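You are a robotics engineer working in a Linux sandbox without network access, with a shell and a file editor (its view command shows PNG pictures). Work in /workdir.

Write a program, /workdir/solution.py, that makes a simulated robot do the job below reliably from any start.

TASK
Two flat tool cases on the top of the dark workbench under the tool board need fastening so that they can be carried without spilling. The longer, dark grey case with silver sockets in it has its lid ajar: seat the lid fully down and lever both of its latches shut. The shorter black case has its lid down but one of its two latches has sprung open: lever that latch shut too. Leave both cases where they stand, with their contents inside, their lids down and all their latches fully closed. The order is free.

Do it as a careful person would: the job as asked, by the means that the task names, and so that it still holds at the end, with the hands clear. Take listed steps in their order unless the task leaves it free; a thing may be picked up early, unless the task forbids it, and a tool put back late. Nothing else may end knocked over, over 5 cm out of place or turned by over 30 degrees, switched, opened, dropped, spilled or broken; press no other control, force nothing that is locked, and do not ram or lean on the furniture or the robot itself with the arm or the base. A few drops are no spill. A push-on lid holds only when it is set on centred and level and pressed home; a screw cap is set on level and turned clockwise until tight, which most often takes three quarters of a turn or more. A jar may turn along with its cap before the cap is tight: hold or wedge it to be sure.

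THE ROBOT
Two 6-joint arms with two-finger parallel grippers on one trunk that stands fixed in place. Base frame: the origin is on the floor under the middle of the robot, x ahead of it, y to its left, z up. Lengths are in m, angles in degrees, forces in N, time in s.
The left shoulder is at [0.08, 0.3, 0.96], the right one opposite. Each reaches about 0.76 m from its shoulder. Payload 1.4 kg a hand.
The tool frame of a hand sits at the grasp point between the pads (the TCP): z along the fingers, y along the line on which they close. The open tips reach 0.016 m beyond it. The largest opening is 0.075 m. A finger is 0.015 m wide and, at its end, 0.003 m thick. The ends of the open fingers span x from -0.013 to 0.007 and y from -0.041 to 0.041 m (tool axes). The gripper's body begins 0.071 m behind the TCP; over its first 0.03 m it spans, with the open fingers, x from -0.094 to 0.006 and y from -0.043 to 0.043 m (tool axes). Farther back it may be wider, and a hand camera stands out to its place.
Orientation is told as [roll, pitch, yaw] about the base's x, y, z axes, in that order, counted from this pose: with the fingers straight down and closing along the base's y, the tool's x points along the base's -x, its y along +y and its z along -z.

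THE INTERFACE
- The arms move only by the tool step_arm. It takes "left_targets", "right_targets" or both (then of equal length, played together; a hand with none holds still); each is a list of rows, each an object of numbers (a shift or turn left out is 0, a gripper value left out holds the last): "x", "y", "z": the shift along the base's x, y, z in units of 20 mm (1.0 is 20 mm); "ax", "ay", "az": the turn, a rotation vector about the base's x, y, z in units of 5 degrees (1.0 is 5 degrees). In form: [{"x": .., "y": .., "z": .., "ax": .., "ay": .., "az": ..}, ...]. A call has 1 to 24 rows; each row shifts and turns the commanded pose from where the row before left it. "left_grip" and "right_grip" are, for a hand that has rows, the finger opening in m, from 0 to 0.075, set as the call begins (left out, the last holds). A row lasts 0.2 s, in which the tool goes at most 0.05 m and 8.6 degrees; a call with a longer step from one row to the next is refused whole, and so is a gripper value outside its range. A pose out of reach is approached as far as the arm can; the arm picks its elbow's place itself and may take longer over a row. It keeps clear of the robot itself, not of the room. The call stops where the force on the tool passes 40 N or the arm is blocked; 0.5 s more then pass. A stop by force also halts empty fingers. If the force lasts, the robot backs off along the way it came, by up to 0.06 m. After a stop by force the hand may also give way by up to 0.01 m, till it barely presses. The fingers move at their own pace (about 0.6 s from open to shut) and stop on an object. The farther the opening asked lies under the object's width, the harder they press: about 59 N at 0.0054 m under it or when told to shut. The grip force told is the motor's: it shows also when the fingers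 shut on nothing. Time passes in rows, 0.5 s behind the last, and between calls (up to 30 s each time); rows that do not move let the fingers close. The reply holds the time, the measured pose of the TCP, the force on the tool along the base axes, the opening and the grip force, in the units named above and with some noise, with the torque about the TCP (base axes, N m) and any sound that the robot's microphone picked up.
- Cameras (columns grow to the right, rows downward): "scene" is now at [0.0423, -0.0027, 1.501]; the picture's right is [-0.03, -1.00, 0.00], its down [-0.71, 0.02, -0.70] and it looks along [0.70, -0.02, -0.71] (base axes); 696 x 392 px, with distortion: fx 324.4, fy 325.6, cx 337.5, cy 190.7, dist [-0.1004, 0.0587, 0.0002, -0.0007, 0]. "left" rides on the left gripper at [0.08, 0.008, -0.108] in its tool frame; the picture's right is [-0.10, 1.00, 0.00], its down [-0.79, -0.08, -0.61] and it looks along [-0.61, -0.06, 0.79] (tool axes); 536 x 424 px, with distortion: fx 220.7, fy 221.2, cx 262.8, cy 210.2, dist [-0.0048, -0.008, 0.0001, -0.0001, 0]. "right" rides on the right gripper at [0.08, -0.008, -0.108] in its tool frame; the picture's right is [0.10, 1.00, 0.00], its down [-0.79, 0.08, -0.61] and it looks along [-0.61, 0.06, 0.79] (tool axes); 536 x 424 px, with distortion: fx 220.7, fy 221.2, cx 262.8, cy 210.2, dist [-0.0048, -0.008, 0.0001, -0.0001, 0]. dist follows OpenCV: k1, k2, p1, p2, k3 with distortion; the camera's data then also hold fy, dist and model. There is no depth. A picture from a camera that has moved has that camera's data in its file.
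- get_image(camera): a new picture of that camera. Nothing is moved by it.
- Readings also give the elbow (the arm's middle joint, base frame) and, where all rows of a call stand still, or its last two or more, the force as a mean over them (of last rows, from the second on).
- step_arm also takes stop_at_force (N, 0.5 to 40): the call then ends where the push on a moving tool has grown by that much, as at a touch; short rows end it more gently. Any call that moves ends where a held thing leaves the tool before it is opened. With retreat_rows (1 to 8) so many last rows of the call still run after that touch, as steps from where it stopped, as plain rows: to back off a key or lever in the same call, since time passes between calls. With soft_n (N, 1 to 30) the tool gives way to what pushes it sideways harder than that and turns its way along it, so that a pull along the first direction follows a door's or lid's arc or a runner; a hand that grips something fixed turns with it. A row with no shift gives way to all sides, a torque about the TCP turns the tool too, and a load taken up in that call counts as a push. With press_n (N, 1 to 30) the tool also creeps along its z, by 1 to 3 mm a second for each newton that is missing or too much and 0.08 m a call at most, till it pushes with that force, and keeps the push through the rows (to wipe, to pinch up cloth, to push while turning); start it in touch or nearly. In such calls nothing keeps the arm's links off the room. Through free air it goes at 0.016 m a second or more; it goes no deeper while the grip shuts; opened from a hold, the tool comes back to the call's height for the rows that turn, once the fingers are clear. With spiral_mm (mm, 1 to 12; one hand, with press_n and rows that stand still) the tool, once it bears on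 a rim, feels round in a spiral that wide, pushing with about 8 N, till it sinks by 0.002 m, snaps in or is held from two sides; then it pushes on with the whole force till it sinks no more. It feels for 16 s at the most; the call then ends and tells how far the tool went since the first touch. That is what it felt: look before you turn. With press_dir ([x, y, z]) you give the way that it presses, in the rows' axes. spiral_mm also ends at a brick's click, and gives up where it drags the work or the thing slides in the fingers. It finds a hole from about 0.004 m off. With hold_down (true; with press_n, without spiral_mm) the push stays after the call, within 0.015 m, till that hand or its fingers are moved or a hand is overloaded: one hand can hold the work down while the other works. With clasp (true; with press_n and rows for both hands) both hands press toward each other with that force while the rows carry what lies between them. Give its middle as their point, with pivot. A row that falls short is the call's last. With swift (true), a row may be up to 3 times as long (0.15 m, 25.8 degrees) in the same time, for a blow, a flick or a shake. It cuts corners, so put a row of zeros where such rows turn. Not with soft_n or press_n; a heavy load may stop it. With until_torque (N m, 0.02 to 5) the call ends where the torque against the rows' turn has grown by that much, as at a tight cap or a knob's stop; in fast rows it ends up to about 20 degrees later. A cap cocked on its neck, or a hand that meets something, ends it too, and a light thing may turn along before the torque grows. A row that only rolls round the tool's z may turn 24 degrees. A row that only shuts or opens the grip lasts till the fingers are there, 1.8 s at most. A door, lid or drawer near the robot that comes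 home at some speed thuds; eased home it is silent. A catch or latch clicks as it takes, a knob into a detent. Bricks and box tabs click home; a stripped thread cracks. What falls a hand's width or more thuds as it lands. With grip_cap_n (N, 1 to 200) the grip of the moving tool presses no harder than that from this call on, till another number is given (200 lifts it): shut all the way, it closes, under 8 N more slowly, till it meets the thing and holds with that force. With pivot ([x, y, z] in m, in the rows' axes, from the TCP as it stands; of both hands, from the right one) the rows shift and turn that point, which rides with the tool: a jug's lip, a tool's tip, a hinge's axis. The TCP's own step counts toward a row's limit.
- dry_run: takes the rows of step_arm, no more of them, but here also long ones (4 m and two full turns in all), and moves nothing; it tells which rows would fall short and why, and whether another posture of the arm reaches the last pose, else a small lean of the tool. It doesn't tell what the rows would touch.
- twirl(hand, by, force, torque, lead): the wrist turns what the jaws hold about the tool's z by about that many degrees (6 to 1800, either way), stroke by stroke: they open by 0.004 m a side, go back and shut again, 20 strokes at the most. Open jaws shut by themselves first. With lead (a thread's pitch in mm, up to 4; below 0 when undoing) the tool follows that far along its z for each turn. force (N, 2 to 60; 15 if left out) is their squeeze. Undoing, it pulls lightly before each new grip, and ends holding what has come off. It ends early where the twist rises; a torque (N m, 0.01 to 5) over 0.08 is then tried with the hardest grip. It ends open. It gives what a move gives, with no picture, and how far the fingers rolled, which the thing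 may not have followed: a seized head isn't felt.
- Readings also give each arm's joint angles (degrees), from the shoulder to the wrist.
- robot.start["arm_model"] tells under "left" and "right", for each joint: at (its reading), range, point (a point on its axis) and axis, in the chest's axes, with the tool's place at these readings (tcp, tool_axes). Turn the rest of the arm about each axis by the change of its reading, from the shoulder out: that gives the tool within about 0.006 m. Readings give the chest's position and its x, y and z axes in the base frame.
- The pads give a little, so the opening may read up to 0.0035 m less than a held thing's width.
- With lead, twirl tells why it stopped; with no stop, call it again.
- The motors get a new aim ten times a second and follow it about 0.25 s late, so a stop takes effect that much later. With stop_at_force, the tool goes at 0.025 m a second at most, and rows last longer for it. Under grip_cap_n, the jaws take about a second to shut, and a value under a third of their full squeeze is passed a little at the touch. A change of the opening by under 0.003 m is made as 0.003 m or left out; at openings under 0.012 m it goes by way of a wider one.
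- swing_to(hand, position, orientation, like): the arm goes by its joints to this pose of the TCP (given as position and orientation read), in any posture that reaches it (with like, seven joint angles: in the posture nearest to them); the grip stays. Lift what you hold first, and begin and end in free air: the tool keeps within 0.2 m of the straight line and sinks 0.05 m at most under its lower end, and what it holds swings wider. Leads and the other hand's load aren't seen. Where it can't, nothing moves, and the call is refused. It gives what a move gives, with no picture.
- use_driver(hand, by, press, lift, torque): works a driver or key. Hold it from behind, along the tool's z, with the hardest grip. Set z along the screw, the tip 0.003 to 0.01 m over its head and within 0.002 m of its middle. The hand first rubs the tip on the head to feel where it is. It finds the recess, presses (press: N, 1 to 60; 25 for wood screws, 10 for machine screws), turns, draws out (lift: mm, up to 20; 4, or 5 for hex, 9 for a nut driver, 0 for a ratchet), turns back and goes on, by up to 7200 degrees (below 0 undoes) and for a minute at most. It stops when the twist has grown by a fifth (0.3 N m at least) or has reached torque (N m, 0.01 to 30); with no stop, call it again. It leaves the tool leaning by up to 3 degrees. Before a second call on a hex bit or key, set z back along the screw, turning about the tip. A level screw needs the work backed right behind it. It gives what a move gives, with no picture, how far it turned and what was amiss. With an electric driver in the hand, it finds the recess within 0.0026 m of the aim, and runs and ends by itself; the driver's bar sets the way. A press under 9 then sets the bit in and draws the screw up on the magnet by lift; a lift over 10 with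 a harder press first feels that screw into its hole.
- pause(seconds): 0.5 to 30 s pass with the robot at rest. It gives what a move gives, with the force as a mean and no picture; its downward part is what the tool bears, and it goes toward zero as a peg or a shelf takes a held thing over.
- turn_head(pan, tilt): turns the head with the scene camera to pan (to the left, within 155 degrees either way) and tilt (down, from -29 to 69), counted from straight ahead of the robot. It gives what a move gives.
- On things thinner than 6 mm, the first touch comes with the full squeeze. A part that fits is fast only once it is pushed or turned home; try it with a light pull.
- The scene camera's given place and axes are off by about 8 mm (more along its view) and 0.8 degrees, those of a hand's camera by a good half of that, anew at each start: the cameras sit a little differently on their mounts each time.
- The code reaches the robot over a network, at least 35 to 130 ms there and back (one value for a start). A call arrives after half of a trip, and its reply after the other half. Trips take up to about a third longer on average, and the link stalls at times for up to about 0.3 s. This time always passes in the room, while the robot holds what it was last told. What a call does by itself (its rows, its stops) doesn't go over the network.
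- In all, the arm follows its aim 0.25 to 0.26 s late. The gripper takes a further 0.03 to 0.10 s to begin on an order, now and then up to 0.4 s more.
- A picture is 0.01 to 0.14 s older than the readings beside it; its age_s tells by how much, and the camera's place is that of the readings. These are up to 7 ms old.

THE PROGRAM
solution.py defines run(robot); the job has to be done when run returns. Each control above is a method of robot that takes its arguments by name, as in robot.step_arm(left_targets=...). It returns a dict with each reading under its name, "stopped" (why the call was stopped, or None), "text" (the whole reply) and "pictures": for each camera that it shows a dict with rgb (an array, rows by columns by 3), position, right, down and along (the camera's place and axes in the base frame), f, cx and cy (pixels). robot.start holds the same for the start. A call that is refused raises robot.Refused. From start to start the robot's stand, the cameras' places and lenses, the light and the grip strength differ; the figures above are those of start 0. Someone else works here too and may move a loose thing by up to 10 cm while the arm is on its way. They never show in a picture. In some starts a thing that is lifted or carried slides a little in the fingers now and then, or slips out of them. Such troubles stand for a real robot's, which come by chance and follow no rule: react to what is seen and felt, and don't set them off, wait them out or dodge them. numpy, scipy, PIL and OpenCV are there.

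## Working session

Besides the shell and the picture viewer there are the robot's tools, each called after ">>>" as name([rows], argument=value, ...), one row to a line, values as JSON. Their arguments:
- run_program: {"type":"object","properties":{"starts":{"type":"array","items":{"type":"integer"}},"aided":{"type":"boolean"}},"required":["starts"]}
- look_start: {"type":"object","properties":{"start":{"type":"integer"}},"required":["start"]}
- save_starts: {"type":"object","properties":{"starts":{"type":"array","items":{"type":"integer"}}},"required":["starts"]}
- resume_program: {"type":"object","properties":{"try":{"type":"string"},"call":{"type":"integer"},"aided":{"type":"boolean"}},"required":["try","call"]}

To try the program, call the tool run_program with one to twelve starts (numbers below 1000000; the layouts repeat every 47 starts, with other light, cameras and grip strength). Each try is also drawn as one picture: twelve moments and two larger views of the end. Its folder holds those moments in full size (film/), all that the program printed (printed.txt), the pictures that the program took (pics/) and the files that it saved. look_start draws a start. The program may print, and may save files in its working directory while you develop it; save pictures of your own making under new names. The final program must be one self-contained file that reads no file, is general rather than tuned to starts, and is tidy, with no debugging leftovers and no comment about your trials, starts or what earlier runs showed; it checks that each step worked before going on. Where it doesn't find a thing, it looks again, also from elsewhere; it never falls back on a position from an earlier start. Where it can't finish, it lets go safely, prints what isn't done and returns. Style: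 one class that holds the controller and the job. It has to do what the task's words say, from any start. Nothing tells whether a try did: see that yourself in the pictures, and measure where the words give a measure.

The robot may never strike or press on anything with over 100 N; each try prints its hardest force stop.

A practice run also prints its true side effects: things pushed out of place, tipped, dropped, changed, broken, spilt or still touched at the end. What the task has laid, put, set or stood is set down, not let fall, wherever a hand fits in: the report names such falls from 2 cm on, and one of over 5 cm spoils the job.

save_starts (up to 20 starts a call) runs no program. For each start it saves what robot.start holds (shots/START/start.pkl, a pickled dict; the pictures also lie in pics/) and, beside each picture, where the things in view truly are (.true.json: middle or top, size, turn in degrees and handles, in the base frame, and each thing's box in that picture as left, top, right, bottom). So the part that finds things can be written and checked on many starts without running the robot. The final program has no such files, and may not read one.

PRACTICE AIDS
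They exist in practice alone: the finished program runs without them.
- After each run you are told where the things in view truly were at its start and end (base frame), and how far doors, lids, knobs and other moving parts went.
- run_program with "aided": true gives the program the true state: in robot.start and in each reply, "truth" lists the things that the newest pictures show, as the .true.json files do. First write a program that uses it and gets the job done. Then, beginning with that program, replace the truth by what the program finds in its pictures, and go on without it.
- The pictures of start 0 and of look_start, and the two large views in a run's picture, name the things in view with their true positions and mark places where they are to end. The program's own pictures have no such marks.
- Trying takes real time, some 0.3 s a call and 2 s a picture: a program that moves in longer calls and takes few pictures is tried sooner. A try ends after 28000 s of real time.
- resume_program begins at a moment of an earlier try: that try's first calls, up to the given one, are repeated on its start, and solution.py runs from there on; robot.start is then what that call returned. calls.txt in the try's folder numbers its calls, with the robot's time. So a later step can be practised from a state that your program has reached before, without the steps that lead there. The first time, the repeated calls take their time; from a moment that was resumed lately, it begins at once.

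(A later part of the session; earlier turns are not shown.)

View /workdir/v/a.png

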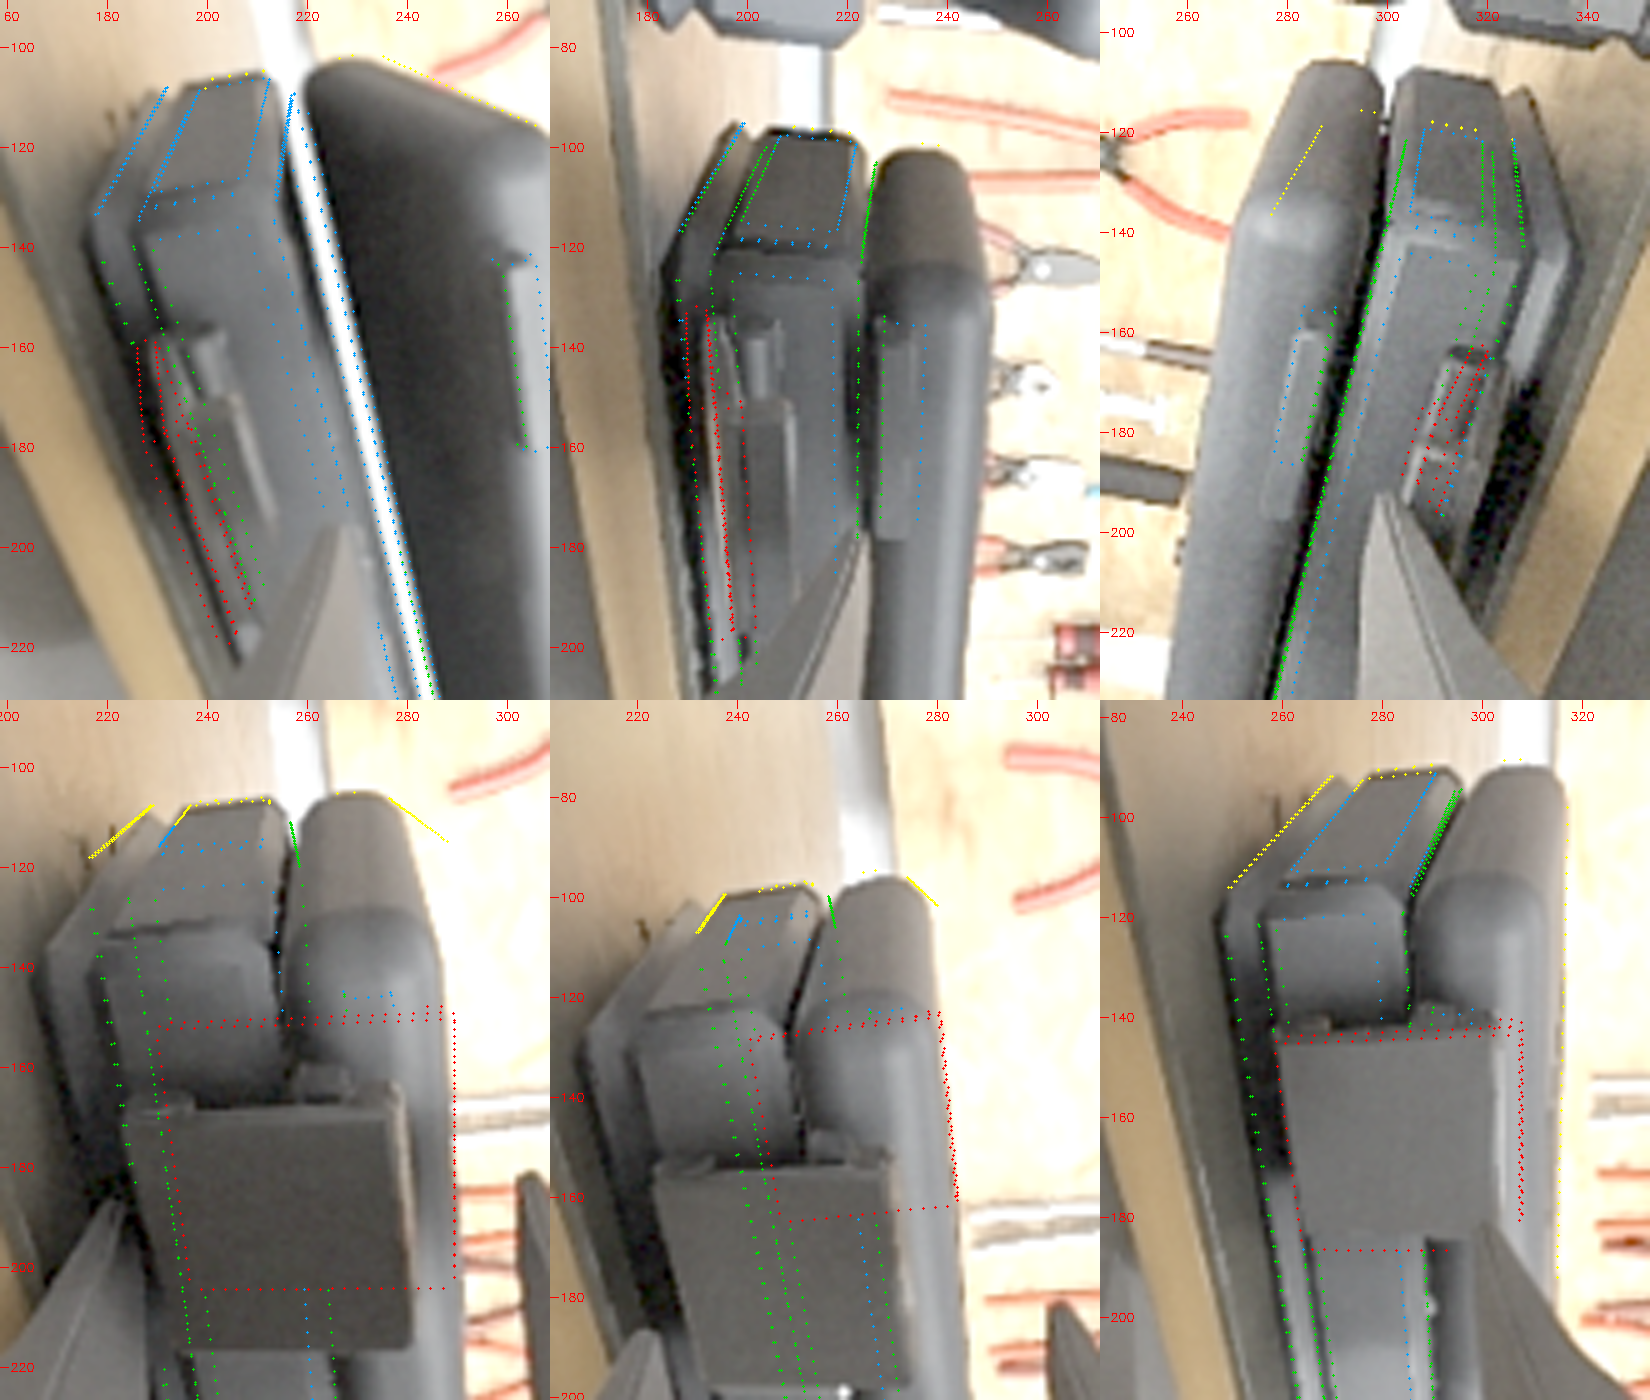

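```bash
cd /workdir && ls && cat base.py && cat exp.py
```

```text
M.pk
base.py
exp.py
fit0.py
fits.pk
k021.pk
kin.py
lib.py
mont.py
mounts.pk
pics
runs
shots
solution.py
start0
t_a.py
t_b.py
t_c.py
t_d.py
t_e.py
t_show.py
tab.py
v
vis.py
vt.py
import numpy as np, pickle, cv2, time
from scipy.spatial.transform import Rotation as Rot
np.set_printoptions(precision=4,suppress=True,linewidth=200)
R0=np.diag([-1.,1,-1])
def ori(o): return Rot.from_euler('xyz',o,degrees=True).as_matrix()@R0
def hand(down,yaw,roll):
    return Rot.from_euler('z',yaw,degrees=True).as_matrix()@Rot.from_euler('y',-(90-down),degrees=True).as_matrix()@R0@Rot.from_euler('z',roll,degrees=True).as_matrix()
class X:
    def __init__(s,robot):
        s.r=robot;s.last=robot.start;s.log=[];s.n=0
        s.cmd={h:s.pose(h) for h in('left','right')}
        s.truth=robot.start.get('truth')
    def pose(s,h): return np.array(s.last[h+'_position']),ori(s.last[h+'_orientation'])
    def take(s,rep,tag=''):
        s.last={**s.last,**rep}
        if rep.get('truth'): s.truth=rep['truth']
        return rep
    def things(s):
        t=s.truth
        if isinstance(t,dict): t=t.get('things',t)
        return {a['name']:a for a in t}
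    def show(s,h,tag=''):
        p,R=s.pose(h);c,Rc=s.cmd[h]
        print(f"{tag:8s} {h[0]} p{p} e{((p-c)*1000).round(0)} r{np.degrees(Rot.from_matrix(R@Rc.T).as_rotvec()).round(1)} F{s.last[h+'_contact_force']} w{s.last[h+'_gripper_width']} ", [l for l in s.last['text'].split('\n') if not l.startswith(('left','right','time','chest','head'))], s.state())
    which='S'
    def state(s):
        if not s.truth: return ''
        T=s.things();o=''
        for n,k in(('socket set case','S'),('bit case','B')):
            if k not in s.which: continue
            if n in T: o+=f" {k}{T[n]['centre']}/{T[n]['yaw']}/t{T[n]['tilt']}"
            o+=' '+k+str([T[n+m]['now'] if n+m in T else None for m in(' lid',' left latch',' right latch')])
        return o
    def rows(s,h,p,R,n):
        c,Rc=s.cmd[h];d=(np.array(p)-c)/n/0.02;w=np.degrees(Rot.from_matrix(R@Rc.T).as_rotvec())/n/5
        return [dict(x=float(d[0]),y=float(d[1]),z=float(d[2]),ax=float(w[0]),ay=float(w[1]),az=float(w[2]))]*n
    def go(s,tag='',step=0.03,still=0,**k):
        T={h:k.pop(h) for h in('left','right') if h in k};n=1
        T={h:(np.array(p,float),s.cmd[h][1] if R is None else R) for h,(p,R) in T.items()}
        for h,(p,R) in T.items():
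            c,Rc=s.cmd[h]
            n=max(n,int(np.ceil(np.linalg.norm(p-c)/step)),int(np.ceil(np.degrees(Rot.from_matrix(R@Rc.T).magnitude())/7)))
        n=min(n,24-still)
        rep=s.take(s.r.step_arm(**{h+'_targets':s.rows(h,p,R,n)+[dict(x=0.)]*still for h,(p,R) in T.items()},**k))
        for h in T: s.cmd[h]=T[h];s.show(h,tag)
        return rep
    def snap(s,tag,*cams):
        for c in cams:
            rep=s.take(s.r.get_image(camera=c))
            pickle.dump(dict(s.last,pictures=rep['pictures']),open(f'snap_{s.n:02d}_{tag}_{c}.pkl','wb'));s.n+=1
class Arm:
    K=np.array([80,80,1e9,80,10,10,10.])
    def __init__(s,robot,h): s.m=robot.start['arm_model'][h];s.o=np.array(robot.start['chest position'])
    def fk(s,q):
        m=s.m;R=np.eye(3);t=np.zeros(3);P=[];A=[]
        for i in range(7):
            a=np.array(m['axis'][i],float);p=np.array(m['point'][i])
            P.append(R@p+t+s.o);A.append(R@a)
            if i==2: continue
            r=Rot.from_rotvec(a/np.linalg.norm(a)*np.radians(q[i]-m['at'][i])).as_matrix()
            t=t+R@(p-r@p);R=R@r
        return R@np.array(m['tcp'])+t+s.o,R@np.array(m['tool_axes']).T,np.array(P),np.array(A)
    def loaded(s,q,F,tip=(0,0,.014)):
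        p,R,P,A=s.fk(q);c=p+R@tip
        dq=np.degrees(np.cross(A,c-P)@F/s.K)
        return s.fk(np.array(q)+dq)[:2],dq
def settle(x,h,p,R=None,n=3,tag='settle',**k):
    "bring the measured pose to p"
    p=np.array(p,float)
    x.go(tag,**{h:(p,R)},**k)
    for i in range(n):
        e=p-x.pose(h)[0]
        if np.linalg.norm(e)<0.0015: break
        x.go(tag,**{h:(x.cmd[h][0]+e*0.8,None)})
def wrench(A,q,F,T,tip=(0,0,.01)):
    p,R,P,Ax=A.fk(q);c=p+R@tip
    dq=np.degrees((np.cross(Ax,c-P)@F+Ax@T)/A.K)
    return A.fk(np.array(q)+dq)[:2],dq
def twist(x,A,h,T0=1.5,F0=3,amax=20,da=2,piv=(.018,0,-.015),hold=True):
    q=x.last[h+'_joint angles'];p0,R0_=x.pose(h)
    (p,R),dq=wrench(A,q,np.array([0,0,-F0]),np.array([0,T0,0]))
    x.go('load',**{h:(p,R)},step=0.008,still=1)
    piv=p0+piv;sh=np.zeros(3);loc=R0_.T@(piv-p0)
    for a in np.arange(da,amax+.1,da):
        r=Rot.from_euler('y',a,degrees=True).as_matrix()
        pm,Rm=x.pose(h);e=piv-(pm+Rm@loc);sh[:2]+=e[:2]*.8
        rep=x.go('a%d'%a,**{h:(piv+r@(p-piv)+sh,r@R)},step=0.005,still=1)
        print('      pitch %.1f'%np.degrees(Rot.from_matrix(x.pose(h)[1]@R0_.T).as_rotvec()[1]),rep[h+'_torque'],rep[h+'_gripper_force'])
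        if (hold and 'click' in rep['text']) or rep['stopped']: break
def creep(x,h,p,tol=.001,n=6,gain=.8,**k):
    p=np.array(p,float)
    for i in range(n):
        e=p-x.pose(h)[0]
        if (abs(e)<tol).all(): break
        x.go('creep',**{h:(x.cmd[h][0]+e*gain,None)},step=.004,**k)
def run(robot):
    x=X(robot);x.which='SB'
    known={}
    def T():
        known.update(x.things());return known
    def snap(tag,*cams):
        for c in cams:
            rep=x.take(robot.get_image(camera=c))
            pickle.dump(dict(x.last,pictures=rep['pictures'],known=dict(T())),open(f'snap_{x.n:02d}_{tag}_{c}.pkl','wb'));x.n+=1
    x.show=lambda h,tag='':None
    P=lambda n:np.array(T()[n]['pivot'])
    lid=P('socket set case lid');SL=lid+[-.093,.096,-.015];SR=lid+[-.093,-.096,-.015];BL=lid+[-.098,-.18,-.015]
    off=np.array([-.021,0,.0095])
    x.go('up1',left=((.40,.3,1.0),hand(45,0,30)),right=((.40,-.3,1.0),hand(45,0,30)),left_grip=.052,right_grip=.052)
    x.go('up2',left=(SL+off+[-.10,0,.05],hand(0,0,90)),right=(BL+off+[-.10,0,.05],hand(0,0,90)))
    snap('A','scene','left','right')
    x.go('lid',left=(SL+off+[-.03,-.04,.11],hand(5,-15,90)),right=(BL+off+[-.055,0,.014],hand(-8,0,90)),left_grip=0.)
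    snap('B','left','right')
    x.go('lid',left=(SL+off+[.045,-.05,.11],hand(8,-20,90)))
    r=x.go('lid',left=(SL+off+[.045,-.05,.01],hand(8,-20,90)),step=.005);print(r['text'][-60:],x.state())
    x.go('lid',left=(SL+off+[.03,-.05,.08],hand(5,-15,90)))
    x.go('lid',left=(SL+off+[-.07,0,.06],hand(0,0,90)))
    x.go('lid',left=(SL+off+[-.055,0,.014],hand(-8,0,90)),left_grip=.052)
    snap('C','scene','left')
    def lift(**k):
        g=lambda d,**kw:x.go('l',**{h:(p+off+[d[0],0,d[1]+.026],None) for h,p in k.items()},**kw)
        g((-.05,-.022));g((-.021,-.022),step=.01);g((-.019,.018),step=.008);g((-.002,.018),step=.005)
        g((-.022,-.004),step=.006);print(x.state())
    lift(left=SL,right=BL)
    snap('D','scene','left','right')
    x.go('b',left=(SL+off+[-.055,0,.014],None),right=(BL+off+[-.09,0,.03],None))
    snap('E','left')
    x.go('b',left=(SL+off+[-.1,.1,.03],None),right=(BL+off+[-.12,-.05,.04],hand(0,0,0)))
    x.go('b',right=(SR+off+[-.1,0,.04],hand(0,0,-90)))
    snap('F','right')
    x.go('b',right=(SR+off+[-.055,0,.014],hand(-8,0,-90)))
    snap('G','right')
    lift(right=SR)
    snap('H','scene','right')
```

```bash
cd /workdir && cat vis.py && cat vt.py && cat t_e.py t_show.py lib.py
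```

```text
import cv2
import numpy as np
from scipy.spatial.transform import Rotation

MM = 0.001
X, Y, Z = np.eye(3)


def turn(axis, degrees):
    return Rotation.from_rotvec(np.radians(degrees) * np.asarray(axis, float)).as_matrix()


def frame(rotation=np.eye(3), origin=(0, 0, 0)):
    f = np.eye(4)
    f[:3, :3], f[:3, 3] = rotation, origin
    return f


def apply(f, points):
    return np.asarray(points, float) @ f[:3, :3].T + f[:3, 3]


def make_view(pic):
    rgb = cv2.GaussianBlur(pic["rgb"].astype(np.float32), (0, 0), 0.6)
    grey = rgb.mean(2)
    yellow = 0.6 * rgb[..., 0] + 0.4 * rgb[..., 1] - rgb[..., 2]
    soft = cv2.GaussianBlur(grey, (0, 0), 0.8)
    warmth = cv2.GaussianBlur(yellow, (0, 0), 1.0) / (soft + 15)
    axes = np.array([pic["right"], pic["down"], pic["along"]], float).T
    u, _, v = np.linalg.svd(axes)
    return dict(colour=np.dstack([grey, 1.5 * yellow]),
                backdrop=np.clip(warmth, -0.2, 0.3) / 0.1 + np.log(soft + 15) / 0.6,
                free=np.pad(np.ones(np.subtract(grey.shape, 8), np.float32), 4), camera=frame(u @ v, pic["position"]),
                f=np.array([pic["f"], pic.get("fy", pic["f"])]), c=np.array([pic["cx"], pic["cy"]]),
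                dist=pic.get("dist", [0] * 5))


def project(view, points):
    local = (points - view["camera"][:3, 3]) @ view["camera"][:3, :3]
    xy = local[..., :2] / np.maximum(local[..., 2:], 1e-3)
    x, y = xy[..., 0], xy[..., 1]
    r2 = np.minimum(x * x + y * y, 3.0)
    k1, k2, p1, p2, k3 = view["dist"]
    s = 1 + r2 * (k1 + r2 * (k2 + r2 * k3))
    bent = np.stack([x * s + 2 * p1 * x * y + p2 * (r2 + 2 * x * x), y * s + p1 * (r2 + 2 * y * y) + 2 * p2 * x * y], -1)
    return bent * view["f"] + view["c"]


def sample(image, pixels):
    flat = np.clip(pixels, -50, 5000).astype(np.float32).reshape(len(pixels), -1, 2)
    out = cv2.remap(image, flat, None, cv2.INTER_LINEAR, borderMode=cv2.BORDER_CONSTANT)
    return out.reshape(pixels.shape[:-1] + image.shape[2:])



G = dict(H=50., hb=29., tb=8., tw=8., rl=7.5, bb=3.8, bw=3.5, w=34., f=8.5, t=3., z0=-2., z1=32., hk=2.5, hz=27.5, rp=.7,
         px=3., pz=14., kz0=33., kz1=39., kd=3., kw=34., lz=0.)
FINGER = np.array([[6.4, 18.8, -40], [6.3, 7.2, -12], [6, 2.4, 16], [5.2, 0, 16], [-7.2, 0.2, 16.3], [-28, 0.5, -9.2]])
SLABS = np.array([[1, 0, 0], [0, 1, 0], [0, 0, 1], [0, 1, 1], [0, 1, -1], [1, 0, 1], [1, 0, -1], [1, 1, 0], [1, -1, 0]], float)


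def case_boxes(case, g=G):
    """(frame, half size, bevel, rounded, part); part 0 body, 1 lid, 2 and 3 latches"""
    l, d = case["length"] / 2 / MM, case["depth"] / MM
    lid = frame(turn(Y, case["angles"][0]), np.array([d, 0, g["hb"]]) * MM)
    body = frame()
    parts = [(body, (0, -l, 0), (d, l, g["tb"]), g["bb"], 0),
             (body, (0, -l, g["tb"]), (g["tw"], l, g["hb"]), g["bw"], 0),
             (body, (d - g["tw"], -l, g["tb"]), (d, l, g["hb"]), g["bw"], 0),
             (body, (g["tw"], l - g["tw"], g["tb"]), (d - g["tw"], l, g["hb"]), g["bw"], 0),
             (body, (g["tw"], -l, g["tb"]), (d - g["tw"], -l + g["tw"], g["hb"]), g["bw"], 0),
             (lid, (-d, -l, g['lz']), (0, l, g["H"] - g["hb"]), g["rl"], 1)]
    for part, side in ((2, 1), (3, -1)):
        y = side * 0.74 * l
        latch = frame(turn(Y, -case["angles"][part - 1]), np.array([-g["px"], y, g["pz"]]) * MM)
        w = g["w"] / 2
        parts += [(latch, (-g["f"], -w, g["z0"]), (g["t"] - g["f"], w, g["z1"]), g["rp"], part),
                  (latch, (g["t"] - g["f"], -w, g["hz"]), (-g["hk"], w, g["z1"]), g["rp"], part),
                  (lid, (-d - g['kd'], y - g['kw'] / 2, g['kz0'] - g['hb']), (-d + 3, y + g['kw'] / 2, g['kz1'] - g['hb']), g['rp'], 1)]
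    return [(case["pose"] @ f @ frame(origin=np.add(lo, hi) / 2 * MM), np.subtract(hi, lo) / 2 * MM, r * MM, part)
            for f, lo, hi, r, part in parts]


def corner_lines(half, bevel, part, eye, sign):
    """The lines that one long edge of a box shows, in its cross-section: (place, outward normal)."""
    core = half - bevel
    v = eye * sign - core
    if part == 0:
        lines = [(core + (bevel, 0), (0.92, 0.38), v[0] > bevel), (core + (0, bevel), (0.38, 0.92), v[1] > bevel)]
        return [(p * sign, n * sign) for p, n, flat_seen in lines if flat_seen or v.sum() > bevel]
    if (v > bevel).all():
        return [((core + 0.7 * bevel) * sign, 0.7 * sign)] if bevel < MM else []
    if not (v > bevel).any():
        return []
    side = np.array([-v[1], v[0]]) / np.hypot(*v)
    n = v * bevel / (v @ v) + side * np.sign(side.sum())
    return [((core + n * bevel) * sign, n * sign)]


def box_edges(boxes, eye, spacing):
    """points, directions, outward normals, part"""
    rows = []
    for bi, (f, half, bevel, part) in enumerate(boxes):
        e = (eye - f[:3, 3]) @ f[:3, :3]
        step = spacing * np.linalg.norm(e)
        for a, across in enumerate(([1, 2], [2, 0], [0, 1])):
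            k = int(round(2 * (half[a] - bevel) / step))
            if k < 1:
                continue
            for si, sign in enumerate(np.array([(1, 1), (1, -1), (-1, 1), (-1, -1)])):
                for place, n in corner_lines(half[across], bevel, part, e[across], sign):
                    row = np.zeros((k, 11))
                    row[:, a] = ((np.arange(k) + 0.5) / k * 2 - 1) * (half[a] - bevel)
                    row[:, across] = place
                    row[:, :3] = apply(f, row[:, :3])
                    row[:, 3:6], row[:, 6:9], row[:, 9] = f[:3, a], f[:3, across] @ n, part
                    row[:, 10] = bi * 100 + a * 10 + si * 2 + (part == 0 and abs(n[1]) > abs(n[0]))
                    rows.append(row)
    return np.vstack(rows)


def cast(boxes, eye, points):
    """For the sight lines through the points: how far each gets (1 at the point), and how far up the face looks that it meets."""
    far, upward = np.full(len(points), np.inf), np.zeros(len(points))
    for f, half, bevel, part in boxes:
        slabs = f[:3, :3] @ SLABS.T
        o, d = (eye - f[:3, 3]) @ slabs, (points - eye) @ slabs + 1e-12
        h = np.abs(SLABS) @ (half - 0.05 * MM) - np.r_[0, 0, 0, [bevel * (0.75 if part else 1)] * 6]
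        t0, t1 = (-h - o) / d, (h - o) / d
        entry = np.minimum(t0, t1)
        face, near = entry.argmax(1), entry.max(1)
        hit = (near < np.maximum(t0, t1).min(1)) & (near < far) & (near > 0)
        far[hit] = near[hit]
        upward[hit] = (-np.sign(d[np.arange(len(d)), face]) * slabs[2, face] / np.linalg.norm(SLABS, axis=1)[face])[hit]
    return far, upward


def finger_edges(hand, finger=None):
    finger = FINGER if finger is None else finger
    point, along, out, ids = [], [], [], []
    for side in (1, -1):
        corners = apply(hand["pose"], (finger * MM + [0, hand["width"] / 2, 0]) * [1, side, 1])
        for i, (k, n) in enumerate(((12, side * Y), (14, side * Y), (1, Z), (4, -side * Y), (18, -side * Y))):
            way = corners[i + 1] - corners[i]
            point += [corners[i] + way * (j + 0.5) / k for j in range(k)]
            along += [way / np.linalg.norm(way)] * k
            out += [hand["pose"][:3, :3] @ n] * k
            ids += [i] * k
    return dict(point=np.array(point), along=np.array(along), out=np.array(out), part=np.zeros(len(point)),
                rim=np.ones(len(point), bool), sign=np.ones(len(point)), weight=np.ones(len(point)), id=np.array(ids))


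def visible_edges(view, case, others=(), spacing=3.0, g=G):
    if "width" in case:
        return finger_edges(case)
    eye = view["camera"][:3, 3]
    boxes = case_boxes(case, g)
    every = boxes + [b for other in others for b in case_boxes(other, g)]
    rows = box_edges(boxes, eye, spacing / view["f"][0])
    rows = rows[(sample(view["free"], project(view, rows[:, :3])[:, None])[:, 0] > 0)]
    rows = rows[(cast(every, eye, rows[:, :3])[0] > 0.997) & ((rows[:, :3] - case["pose"][:3, 3]) @ case["pose"][:3, 2] > 2 * MM)]
    sight = rows[:, :3] - eye
    aside = np.cross(sight, rows[:, 3:6])
    pixel = np.linalg.norm(sight, axis=1) / view["f"][0]
    aside *= (np.sign((aside * rows[:, 6:9]).sum(1)) * pixel / np.linalg.norm(aside, axis=1))[:, None]
    far, upward = (a.reshape(3, -1) for a in cast(every, eye, np.vstack([rows[:, :3] + k * aside for k in (-1.2, 1.2, 3)])))
    rim = np.isinf(far[1:]).all(0) & (aside @ case["pose"][:3, 2] > -0.7 * pixel)
    shade = np.where(np.isinf(far[:2]), -0.7, np.minimum(upward[:2], 0.3))
    sign = np.where(rim, 1, np.sign(shade[1] - shade[0]) * (np.abs(shade[1] - shade[0]) > 0.5) * np.isfinite(far[1]))
    return dict(point=rows[:, :3], along=rows[:, 3:6], out=aside / pixel[:, None], part=rows[:, 9], id=rows[:, 10].astype(int),
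                rim=rim, sign=sign, weight=np.where(rim, 2, np.where(sign != 0, 1, np.where(rows[:, 9] > 1, 1, 0.3))))


def in_picture(view, edges):
    """pixel, normal, and how well seen"""
    uv = project(view, edges["point"])
    t = project(view, edges["point"] + 1e-4 * edges["along"]) - uv
    length = np.linalg.norm(t, axis=1) + 1e-9
    n = t[:, ::-1] * [1, -1] / length[:, None]
    n *= np.where(((project(view, edges["point"] + 1e-4 * edges["out"]) - uv) * n).sum(1) < 0, -1, 1)[:, None]
    dist = np.linalg.norm(edges['point'] - view['camera'][:3, 3], axis=1)
    return uv, n, edges["weight"] * sample(view["free"], uv[:, None])[:, 0] * np.minimum(1, length * dist / (1e-4 * view['f'][0]) * 1.3)


def edge_offsets(view, uv, n, sigma, edges):
    rim, sign = edges['rim'], edges['sign']
    """offset to the picture's edges along n; and the evidence"""
    t = np.arange(-np.ceil(2.5 * sigma + 1), np.ceil(2.5 * sigma + 1) + 0.1, 0.5)
    side = n[:, ::-1] * [1, -1]
    line = uv[:, None] + n[:, None] * t[:, None]
    profile = sum(sample(view["colour"], line + k * side[:, None]) for k in (-1.5, 0, 1.5)) / 3
    change = profile[:, 2:] - profile[:, :-2]
    slope = np.linalg.norm(change, axis=2)
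    a, b, c = slope[:, :-2], slope[:, 1:-1], slope[:, 2:]
    peak = (b > a) & (b >= c) & (sign[:, None] * (change[:, 1:-1, 0] + 2 * rim[:, None] * change[:, 1:-1, 1]) >= 0)
    place = t[2:-2] + 0.25 * np.clip((c - a) / np.maximum(2 * b - a - c, 1e-6), -1, 1)
    p = peak * b ** 2 / (b ** 2 + np.where(rim, 6.0, 3.0)[:, None] ** 2) * np.exp(-0.5 * (place / sigma) ** 2)
    total = p.sum(1) + 1e-9
    return (p * place).sum(1) / total, p.max(1)


def shifted(case, step):
    pose = case["pose"].copy()
    pose[:3, :3] = Rotation.from_rotvec(step[3:6]).as_matrix() @ pose[:3, :3]
    pose[:3, 3] += step[:3]
    return dict(case, pose=pose, angles=case["angles"] + np.degrees(step[6:9]))


def motions(case, edges, g=G):
    """how each edge point moves with the nine parameters"""
    p, pose = edges["point"], case["pose"]
    m = np.zeros((len(p), 9, 3))
    m[:, :3] = np.eye(3)
    m[:, 3:6] = np.cross(np.eye(3), (p - pose[:3, 3])[:, None])
    hinge, pin = apply(pose, [[case.get("depth", 0), 0, g["hb"] * MM], [-g["px"] * MM, 0, g["pz"] * MM]])
    for part, at, way in ((1, hinge, 1), (2, pin, -1), (3, pin, -1)):
        m[:, 5 + part] = way * np.cross(pose[:3, 1], p - at) * (edges["part"] == part)[:, None]
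    return m


def jacobian(view, case, edges, uv, n, g=G):
    return ((project(view, edges["point"][:, None] + 1e-5 * motions(case, edges, g)) - uv[:, None]) * n[:, None]).sum(2) / 1e-5


def apart(case, prior):
    return np.r_[case["pose"][:3, 3] - prior["pose"][:3, 3],
                 Rotation.from_matrix(case["pose"][:3, :3] @ prior["pose"][:3, :3].T).as_rotvec(),
                 np.radians(case["angles"] - prior["angles"])]


def refine(view, case, spread, others=(), sigmas=(2, 1.5, 1, .8), g=G, prior=None):
    prior = prior or case
    for sigma in sigmas:
        edges = visible_edges(view, case, others, g=g)
        if len(edges["point"]) < 20:
            return dict(case, match=0.0)
        uv, n, seen = in_picture(view, edges)
        jac = jacobian(view, case, edges, uv, n, g)
        gone = apart(case, prior)
        step = np.zeros(9)
        for _ in range(4):
            offset, evidence = edge_offsets(view, uv + n * (jac @ step)[:, None], n, sigma, edges)
            w = seen * evidence / (evidence + 0.2) * 0.2 / sigma ** 2
            normal = jac.T @ (jac * w[:, None]) + np.diag(spread ** -2.0)
            step += np.linalg.solve(normal, jac.T @ (w * offset) - (gone + step) / spread ** 2)
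        case = shifted(case, step)
    return dict(case, match=(seen * evidence).sum() / (seen.sum() + 20), error=np.sqrt(np.diag(np.linalg.inv(normal))))


def outline_scores(view, case, edges, steps, gap):
    """For each rigid step of the thing: how clearly its outline parts thing from backdrop."""
    n = in_picture(view, edges)[1].astype(np.float32)
    arms = edges["point"] - case["pose"][:3, 3]
    scores = []
    for part in np.array_split(steps, len(steps) // 2000 + 1):
        turned = arms @ Rotation.from_rotvec(part[:, 3:6]).as_matrix().transpose(0, 2, 1)
        uv = project(view, turned + (case["pose"][:3, 3] + part[:, :3])[:, None])
        outer, inner = uv + gap * n, uv - gap * n
        seen = sample(view["free"], outer) * sample(view["free"], inner)
        contrast = np.tanh((sample(view["backdrop"], outer) - sample(view["backdrop"], inner)) / 1.2)
        scores.append((seen * contrast).sum(1) / (seen.sum(1) + 0.25 * len(arms)))
    return np.concatenate(scores)


def search(view, case, reach, others=(), count=4000, keep=3, gap=5.0, g=G):
    """Poses within reach (6 half ranges) of the thing's pose at which its outline fits."""
    edges = visible_edges(view, case, others, g=g)
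    seen = in_picture(view, edges)[2]
    pick = np.flatnonzero(edges["rim"] & (seen > 0.3))
    if len(pick) < 15:
        return []
    edges = {k: a[pick[::len(pick) // 70 + 1]] for k, a in edges.items()}
    random = np.random.default_rng(0)
    steps = random.uniform(-1, 1, (count, 6)) * reach
    scores = outline_scores(view, case, edges, steps, gap)
    size = np.minimum(reach, np.r_[[0.02] * 3, [0.12] * 3])
    found = []
    for _ in range(keep):
        best, spread = steps[np.argmax(scores)], np.diag(size ** 2 / 4)
        scores[(np.abs(steps - best) <= size)[:, :3].all(1)] = -1
        for narrow in np.linspace(gap, 1.5, 5):
            near = random.multivariate_normal(best, spread, 400)
            score = outline_scores(view, case, edges, near, narrow) - 0.01 * ((near / (reach + 1e-9)) ** 2).sum(1)
            elite = near[np.argsort(-score)[:30]]
            best, spread = elite.mean(0), np.cov(elite.T) * 1.5
        found.append(dict(shifted(case, np.r_[best, 0, 0, 0]), outline=score.max()))
    return sorted(found, key=lambda k: -k["outline"])


def mask_fingers(view, hand):
    """Marks the part of a hand camera's picture that its own gripper covers."""
    cover = np.zeros(view["free"].shape, np.uint8)
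    for side in (1, -1):
        outline = np.vstack([[6.4, 30, -60], FINGER, [-50, 1, -40]]) * MM + [0, hand["width"] / 2, 0]
        cv2.fillPoly(cover, [project(view, apply(hand["pose"], outline * [1, side, 1])).round().astype(np.int32)], 1)
    cover[int(project(view, apply(hand["pose"], [0.006, 0, -0.046]))[1]):] = 1
    view["free"] *= 1 - cv2.dilate(cover, np.ones((7, 7), np.uint8))


def at_range(view, case, anchor, factor):
    """The thing moved along the line of sight to anchor."""
    return shifted(case, np.r_[(anchor - view["camera"][:3, 3]) * (factor - 1), np.zeros(6)])
from vis import *
import pickle,glob,lib
np.set_printoptions(precision=3,suppress=True,linewidth=200)
def truecases(T):
    out=[]
    for n,L,D in(('socket set case',.26,.09),('bit case',.19,.08)):
        if n+' lid' not in T: out.append(None);continue
        lid=T[n+' lid'];a=np.array(lid['axis'],float);yaw=np.degrees(np.arctan2(-a[0],a[1]))
        R=turn(Z,yaw)@turn(Y,-2. if n=='bit case' else 0)
        o=np.array(lid['pivot'])-R@[D,0,.029]
        ang=[lid['now']]+[T[n+k]['now'] if n+k in T else 80. for k in(' left latch',' right latch')]
        out.append(dict(length=L,depth=D,pose=frame(R,o),angles=np.array(ang,float)))
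    return out
def snap(f):
    d=pickle.load(open(f,'rb'));c=list(d['pictures'].values())[0]
    T=d.get('known') or {a['name']:a for a in (d['truth'].get('things') if isinstance(d['truth'],dict) else d['truth'])}
    return d,c,truecases(T)
def over(c,view,cases,box=None,sc=4,g=G,size=(200,200),gam=.5,at=None):
    if box is None:
        u,v=project(view,(apply(cases[0]['pose'],[0,0,.025]) if at is None else at)[None])[0].astype(int)
        x0=int(np.clip(u-size[0]//2,0,c['rgb'].shape[1]-size[0]));y0=int(np.clip(v-size[1]//2,0,c['rgb'].shape[0]-size[1]));box=(x0,y0,x0+size[0],y0+size[1])
    im=lib.crop(c,*box,sc,g=gam)
    for k in cases:
        e=visible_edges(view,k,[o for o in cases if o is not k],spacing=2.5,g=g);uv,n,seen=in_picture(view,e)
        for (u,v),p,r,s,sg in zip(uv,e['part'],e['rim'],seen,e['sign']):
            if s>.05: cv2.circle(im,(int((u-box[0]+.5)*sc),int((v-box[1]+.5)*sc)),1,(0,255,255) if r else (0,0,255) if p>1 else (0,220,0) if sg else (255,160,0),-1)
    return im
def grid(ims,cols,f='v/a.png'):
    ims=list(ims)
    while len(ims)%cols: ims.append(ims[0]*0)
    cv2.imwrite(f,np.vstack([np.hstack(ims[i:i+cols]) for i in range(0,len(ims),cols)]))
def diff(k,t):
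    return np.r_[(k['pose'][:3,3]-t['pose'][:3,3])*1000,np.degrees(Rotation.from_matrix(k['pose'][:3,:3]@t['pose'][:3,:3].T).as_rotvec())].round(1)
from base import ori
import os,re
def handview(f,H):
    d,c,cases=snap(f);h='left' if f.endswith('left.pkl') else 'right';s=int(re.search(r'_start(\d+)',f).group(1))
    v=make_view(c);tool=frame(ori(d[h+'_orientation']),d[h+'_position'])
    v['camera']=tool@H[s,h]
    mask_fingers(v,dict(pose=tool,width=max(d[h+'_gripper_width']-.002*(d[h+'_gripper_width']<.002),0)))
    return d,c,v,cases,tool
def mounts(files):
    "camera in the tool frame for each start and hand, from the best picture"
    M=pickle.load(open('M.pk','rb')) if os.path.exists('M.pk') else {};Q={}
    for f in files:
        h='left' if f.endswith('left.pkl') else 'right';s=int(re.search(r'_start(\d+)',f).group(1))
        if (s,h) in M: continue
        d,c=lib.pic(f)
        if d[h+'_gripper_width']<.04: continue
        v=make_view(c);v['camera']=np.linalg.inv(frame(ori(d[h+'_orientation']),d[h+'_position']))@v['camera']
        b=dict(pose=frame(),angles=np.zeros(3),width=d[h+'_gripper_width']);sp=np.r_[[.005]*3,[.005]*3,[1]*3]
        k=max([refine(v,x,sp,prior=b) for x in search(v,b,np.r_[[.012]*3,0,0,0],count=2500,keep=2,gap=3)],key=lambda x:x['match'])
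        Q.setdefault((s,h),[]).append((k['match'],np.linalg.inv(k['pose'])@v['camera']))
    for k,q in Q.items():
        M[k]=max(q,key=lambda a:a[0])[1];print(k,[(round(m,2),np.linalg.inv(p)[:3,3].round(4)*1000) for m,p in q])
    pickle.dump(M,open('M.pk','wb'));return M

def fitcase(v,pr,oo,sp,g=G,reach=np.r_[.03,.03,.035,.07,.07,.07],verbose=False):
    k=search(v,pr,reach,oo,keep=3,g=g)[0]
    e=visible_edges(v,k,oo,g=g);P=e['point'][e['rim']];anchor=P[np.argsort(np.linalg.norm(P-v['camera'][:3,3],axis=1))[:len(P)//3]].mean(0)
    c=[]
    for fac in np.exp(np.arange(-.24,.25,.04)):
        s=at_range(v,k,anchor,fac);c.append(refine(v,s,np.r_[[.004]*3,sp[3:]],oo,sigmas=(2,1),g=g))
    if verbose: print(np.array([x['match'] for x in c]).round(2))
    c=sorted(c,key=lambda x:-x['match'])[:2]
    return max([refine(v,x,sp,oo,sigmas=(1,1,.8),prior=pr,g=g) for x in c],key=lambda x:x['match'])
from vt import *
import time
fs=sorted(glob.glob('runs/025_start[12]/snap_*[tt].pkl'))+['runs/021_start0/snap_01_straddle_left.pkl','runs/014_start0/snap_00_a_left.pkl','runs/023_start0/snap_00_after_left.pkl']
M=mounts(fs);ims=[];out={}
sp=np.r_[[.02]*3,[.04]*3,[.001]*3]
for f in fs:
    d,c,v,(S,B),tool=handview(f,M)
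    tgt,oth=(B,S) if re.search('_[ABD]_right',f) else (S,B)
    t=time.time();pr=tgt;oo=[oth] if oth else []
    k=fitcase(v,pr,oo,sp,verbose=True);out[f]=k
    print(f[5:],diff(k,tgt),'%.2f'%k['match'],'%.1f'%(time.time()-t))
pickle.dump(out,open('fits.pk','wb'))
from vt import *
import sys
out=pickle.load(open('fits.pk','rb'));M=mounts([]);ims=[]
g=pickle.load(open('g.pk','rb')) if os.path.exists('g.pk') else G
for pat in sys.argv[1:]:
  for f,k in out.items():
    if re.search(pat,f):
        d,c,v,_,tool=handview(f,M);side=1 if tool[1,0]>0 else -1
        ims.append(over(c,v,[k],sc=5,size=(110,140),at=apply(k['pose'],[0,side*(k['length']*.37+.01),.025]),g=g))
grid(ims,3)
import json,pickle,cv2,numpy as np
def load(s):
    d=pickle.load(open(f'shots/{s}/start.pkl','rb'))
    T=json.load(open(f'shots/{s}/pics/000_scene.true.json'))['things']
    return d,{t['name']:t for t in T}
def project(c,P):
    P=np.atleast_2d(P)-np.asarray(c['position'])
    x=P@np.asarray(c['right']);y=P@np.asarray(c['down']);z=P@np.asarray(c['along'])
    x=x/z;y=y/z;k1,k2,p1,p2,k3=c['dist'];r=x*x+y*y
    s=1+k1*r+k2*r*r+k3*r**3
    xd=x*s+2*p1*x*y+p2*(r+2*x*x);yd=y*s+p1*(r+2*y*y)+2*p2*x*y
    return np.stack([c['f']*xd+c['cx'],c['fy']*yd+c['cy']],1)
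def boxlines(lo,hi):
    L=[]
    c=np.array([[x,y,z] for x in(lo[0],hi[0]) for y in(lo[1],hi[1]) for z in(lo[2],hi[2])])
    for i in range(8):
        for b in(1,2,4):
            if not i&b: L.append((c[i],c[i|b]))
    return L
def draw(im,c,lines,sc,col=(0,255,0),off=(0,0)):
    for a,b in lines:
        P=np.linspace(a,b,30);ok=((P-c['position'])@c['along'])>0.02
        P=P[ok]
        if len(P)<2: continue
        uv=project(c,P);m=(abs(uv[:,0]-c['cx'])<400)&(abs(uv[:,1]-c['cy'])<300);uv=uv[m]
        if len(uv)<2: continue
        cv2.polylines(im,[(((uv-off)+.5)*sc*16-8).astype(np.int32)],False,col,1,cv2.LINE_AA,4)
def pic(f):
    d=pickle.load(open(f,'rb'));return d,list(d['pictures'].values())[0]
def big(c,sc,g=0.6):
    im=(255*(c['rgb'][:,:,::-1]/255.)**g).astype(np.uint8)
    return cv2.resize(im,None,fx=sc,fy=sc,interpolation=cv2.INTER_CUBIC)
def crop(f,x0,y0,x1,y1,sc,g=0.55,lines=None,cam=None):
    d,c=pic(f) if isinstance(f,str) else (None,f)
    im=c['rgb'][y0:y1,x0:x1,::-1].astype(np.float32)
    im=np.clip(255*(im/170.)**g,0,255).astype(np.uint8)
    im=cv2.resize(im,None,fx=sc,fy=sc,interpolation=cv2.INTER_CUBIC)
    for u in range((x0//20+1)*20,x1,20):
        X=int((u-x0+.5)*sc);cv2.line(im,(X,0),(X,8),(0,0,255));cv2.putText(im,str(u),(X-12,20),0,.4,(0,0,255))
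    for v in range((y0//20+1)*20,y1,20):
        Y=int((v-y0+.5)*sc);cv2.line(im,(0,Y),(8,Y),(0,0,255));cv2.putText(im,str(v),(10,Y+4),0,.4,(0,0,255))
    if lines: draw(im,cam or c,lines,sc,off=(x0,y0))
    return im
```

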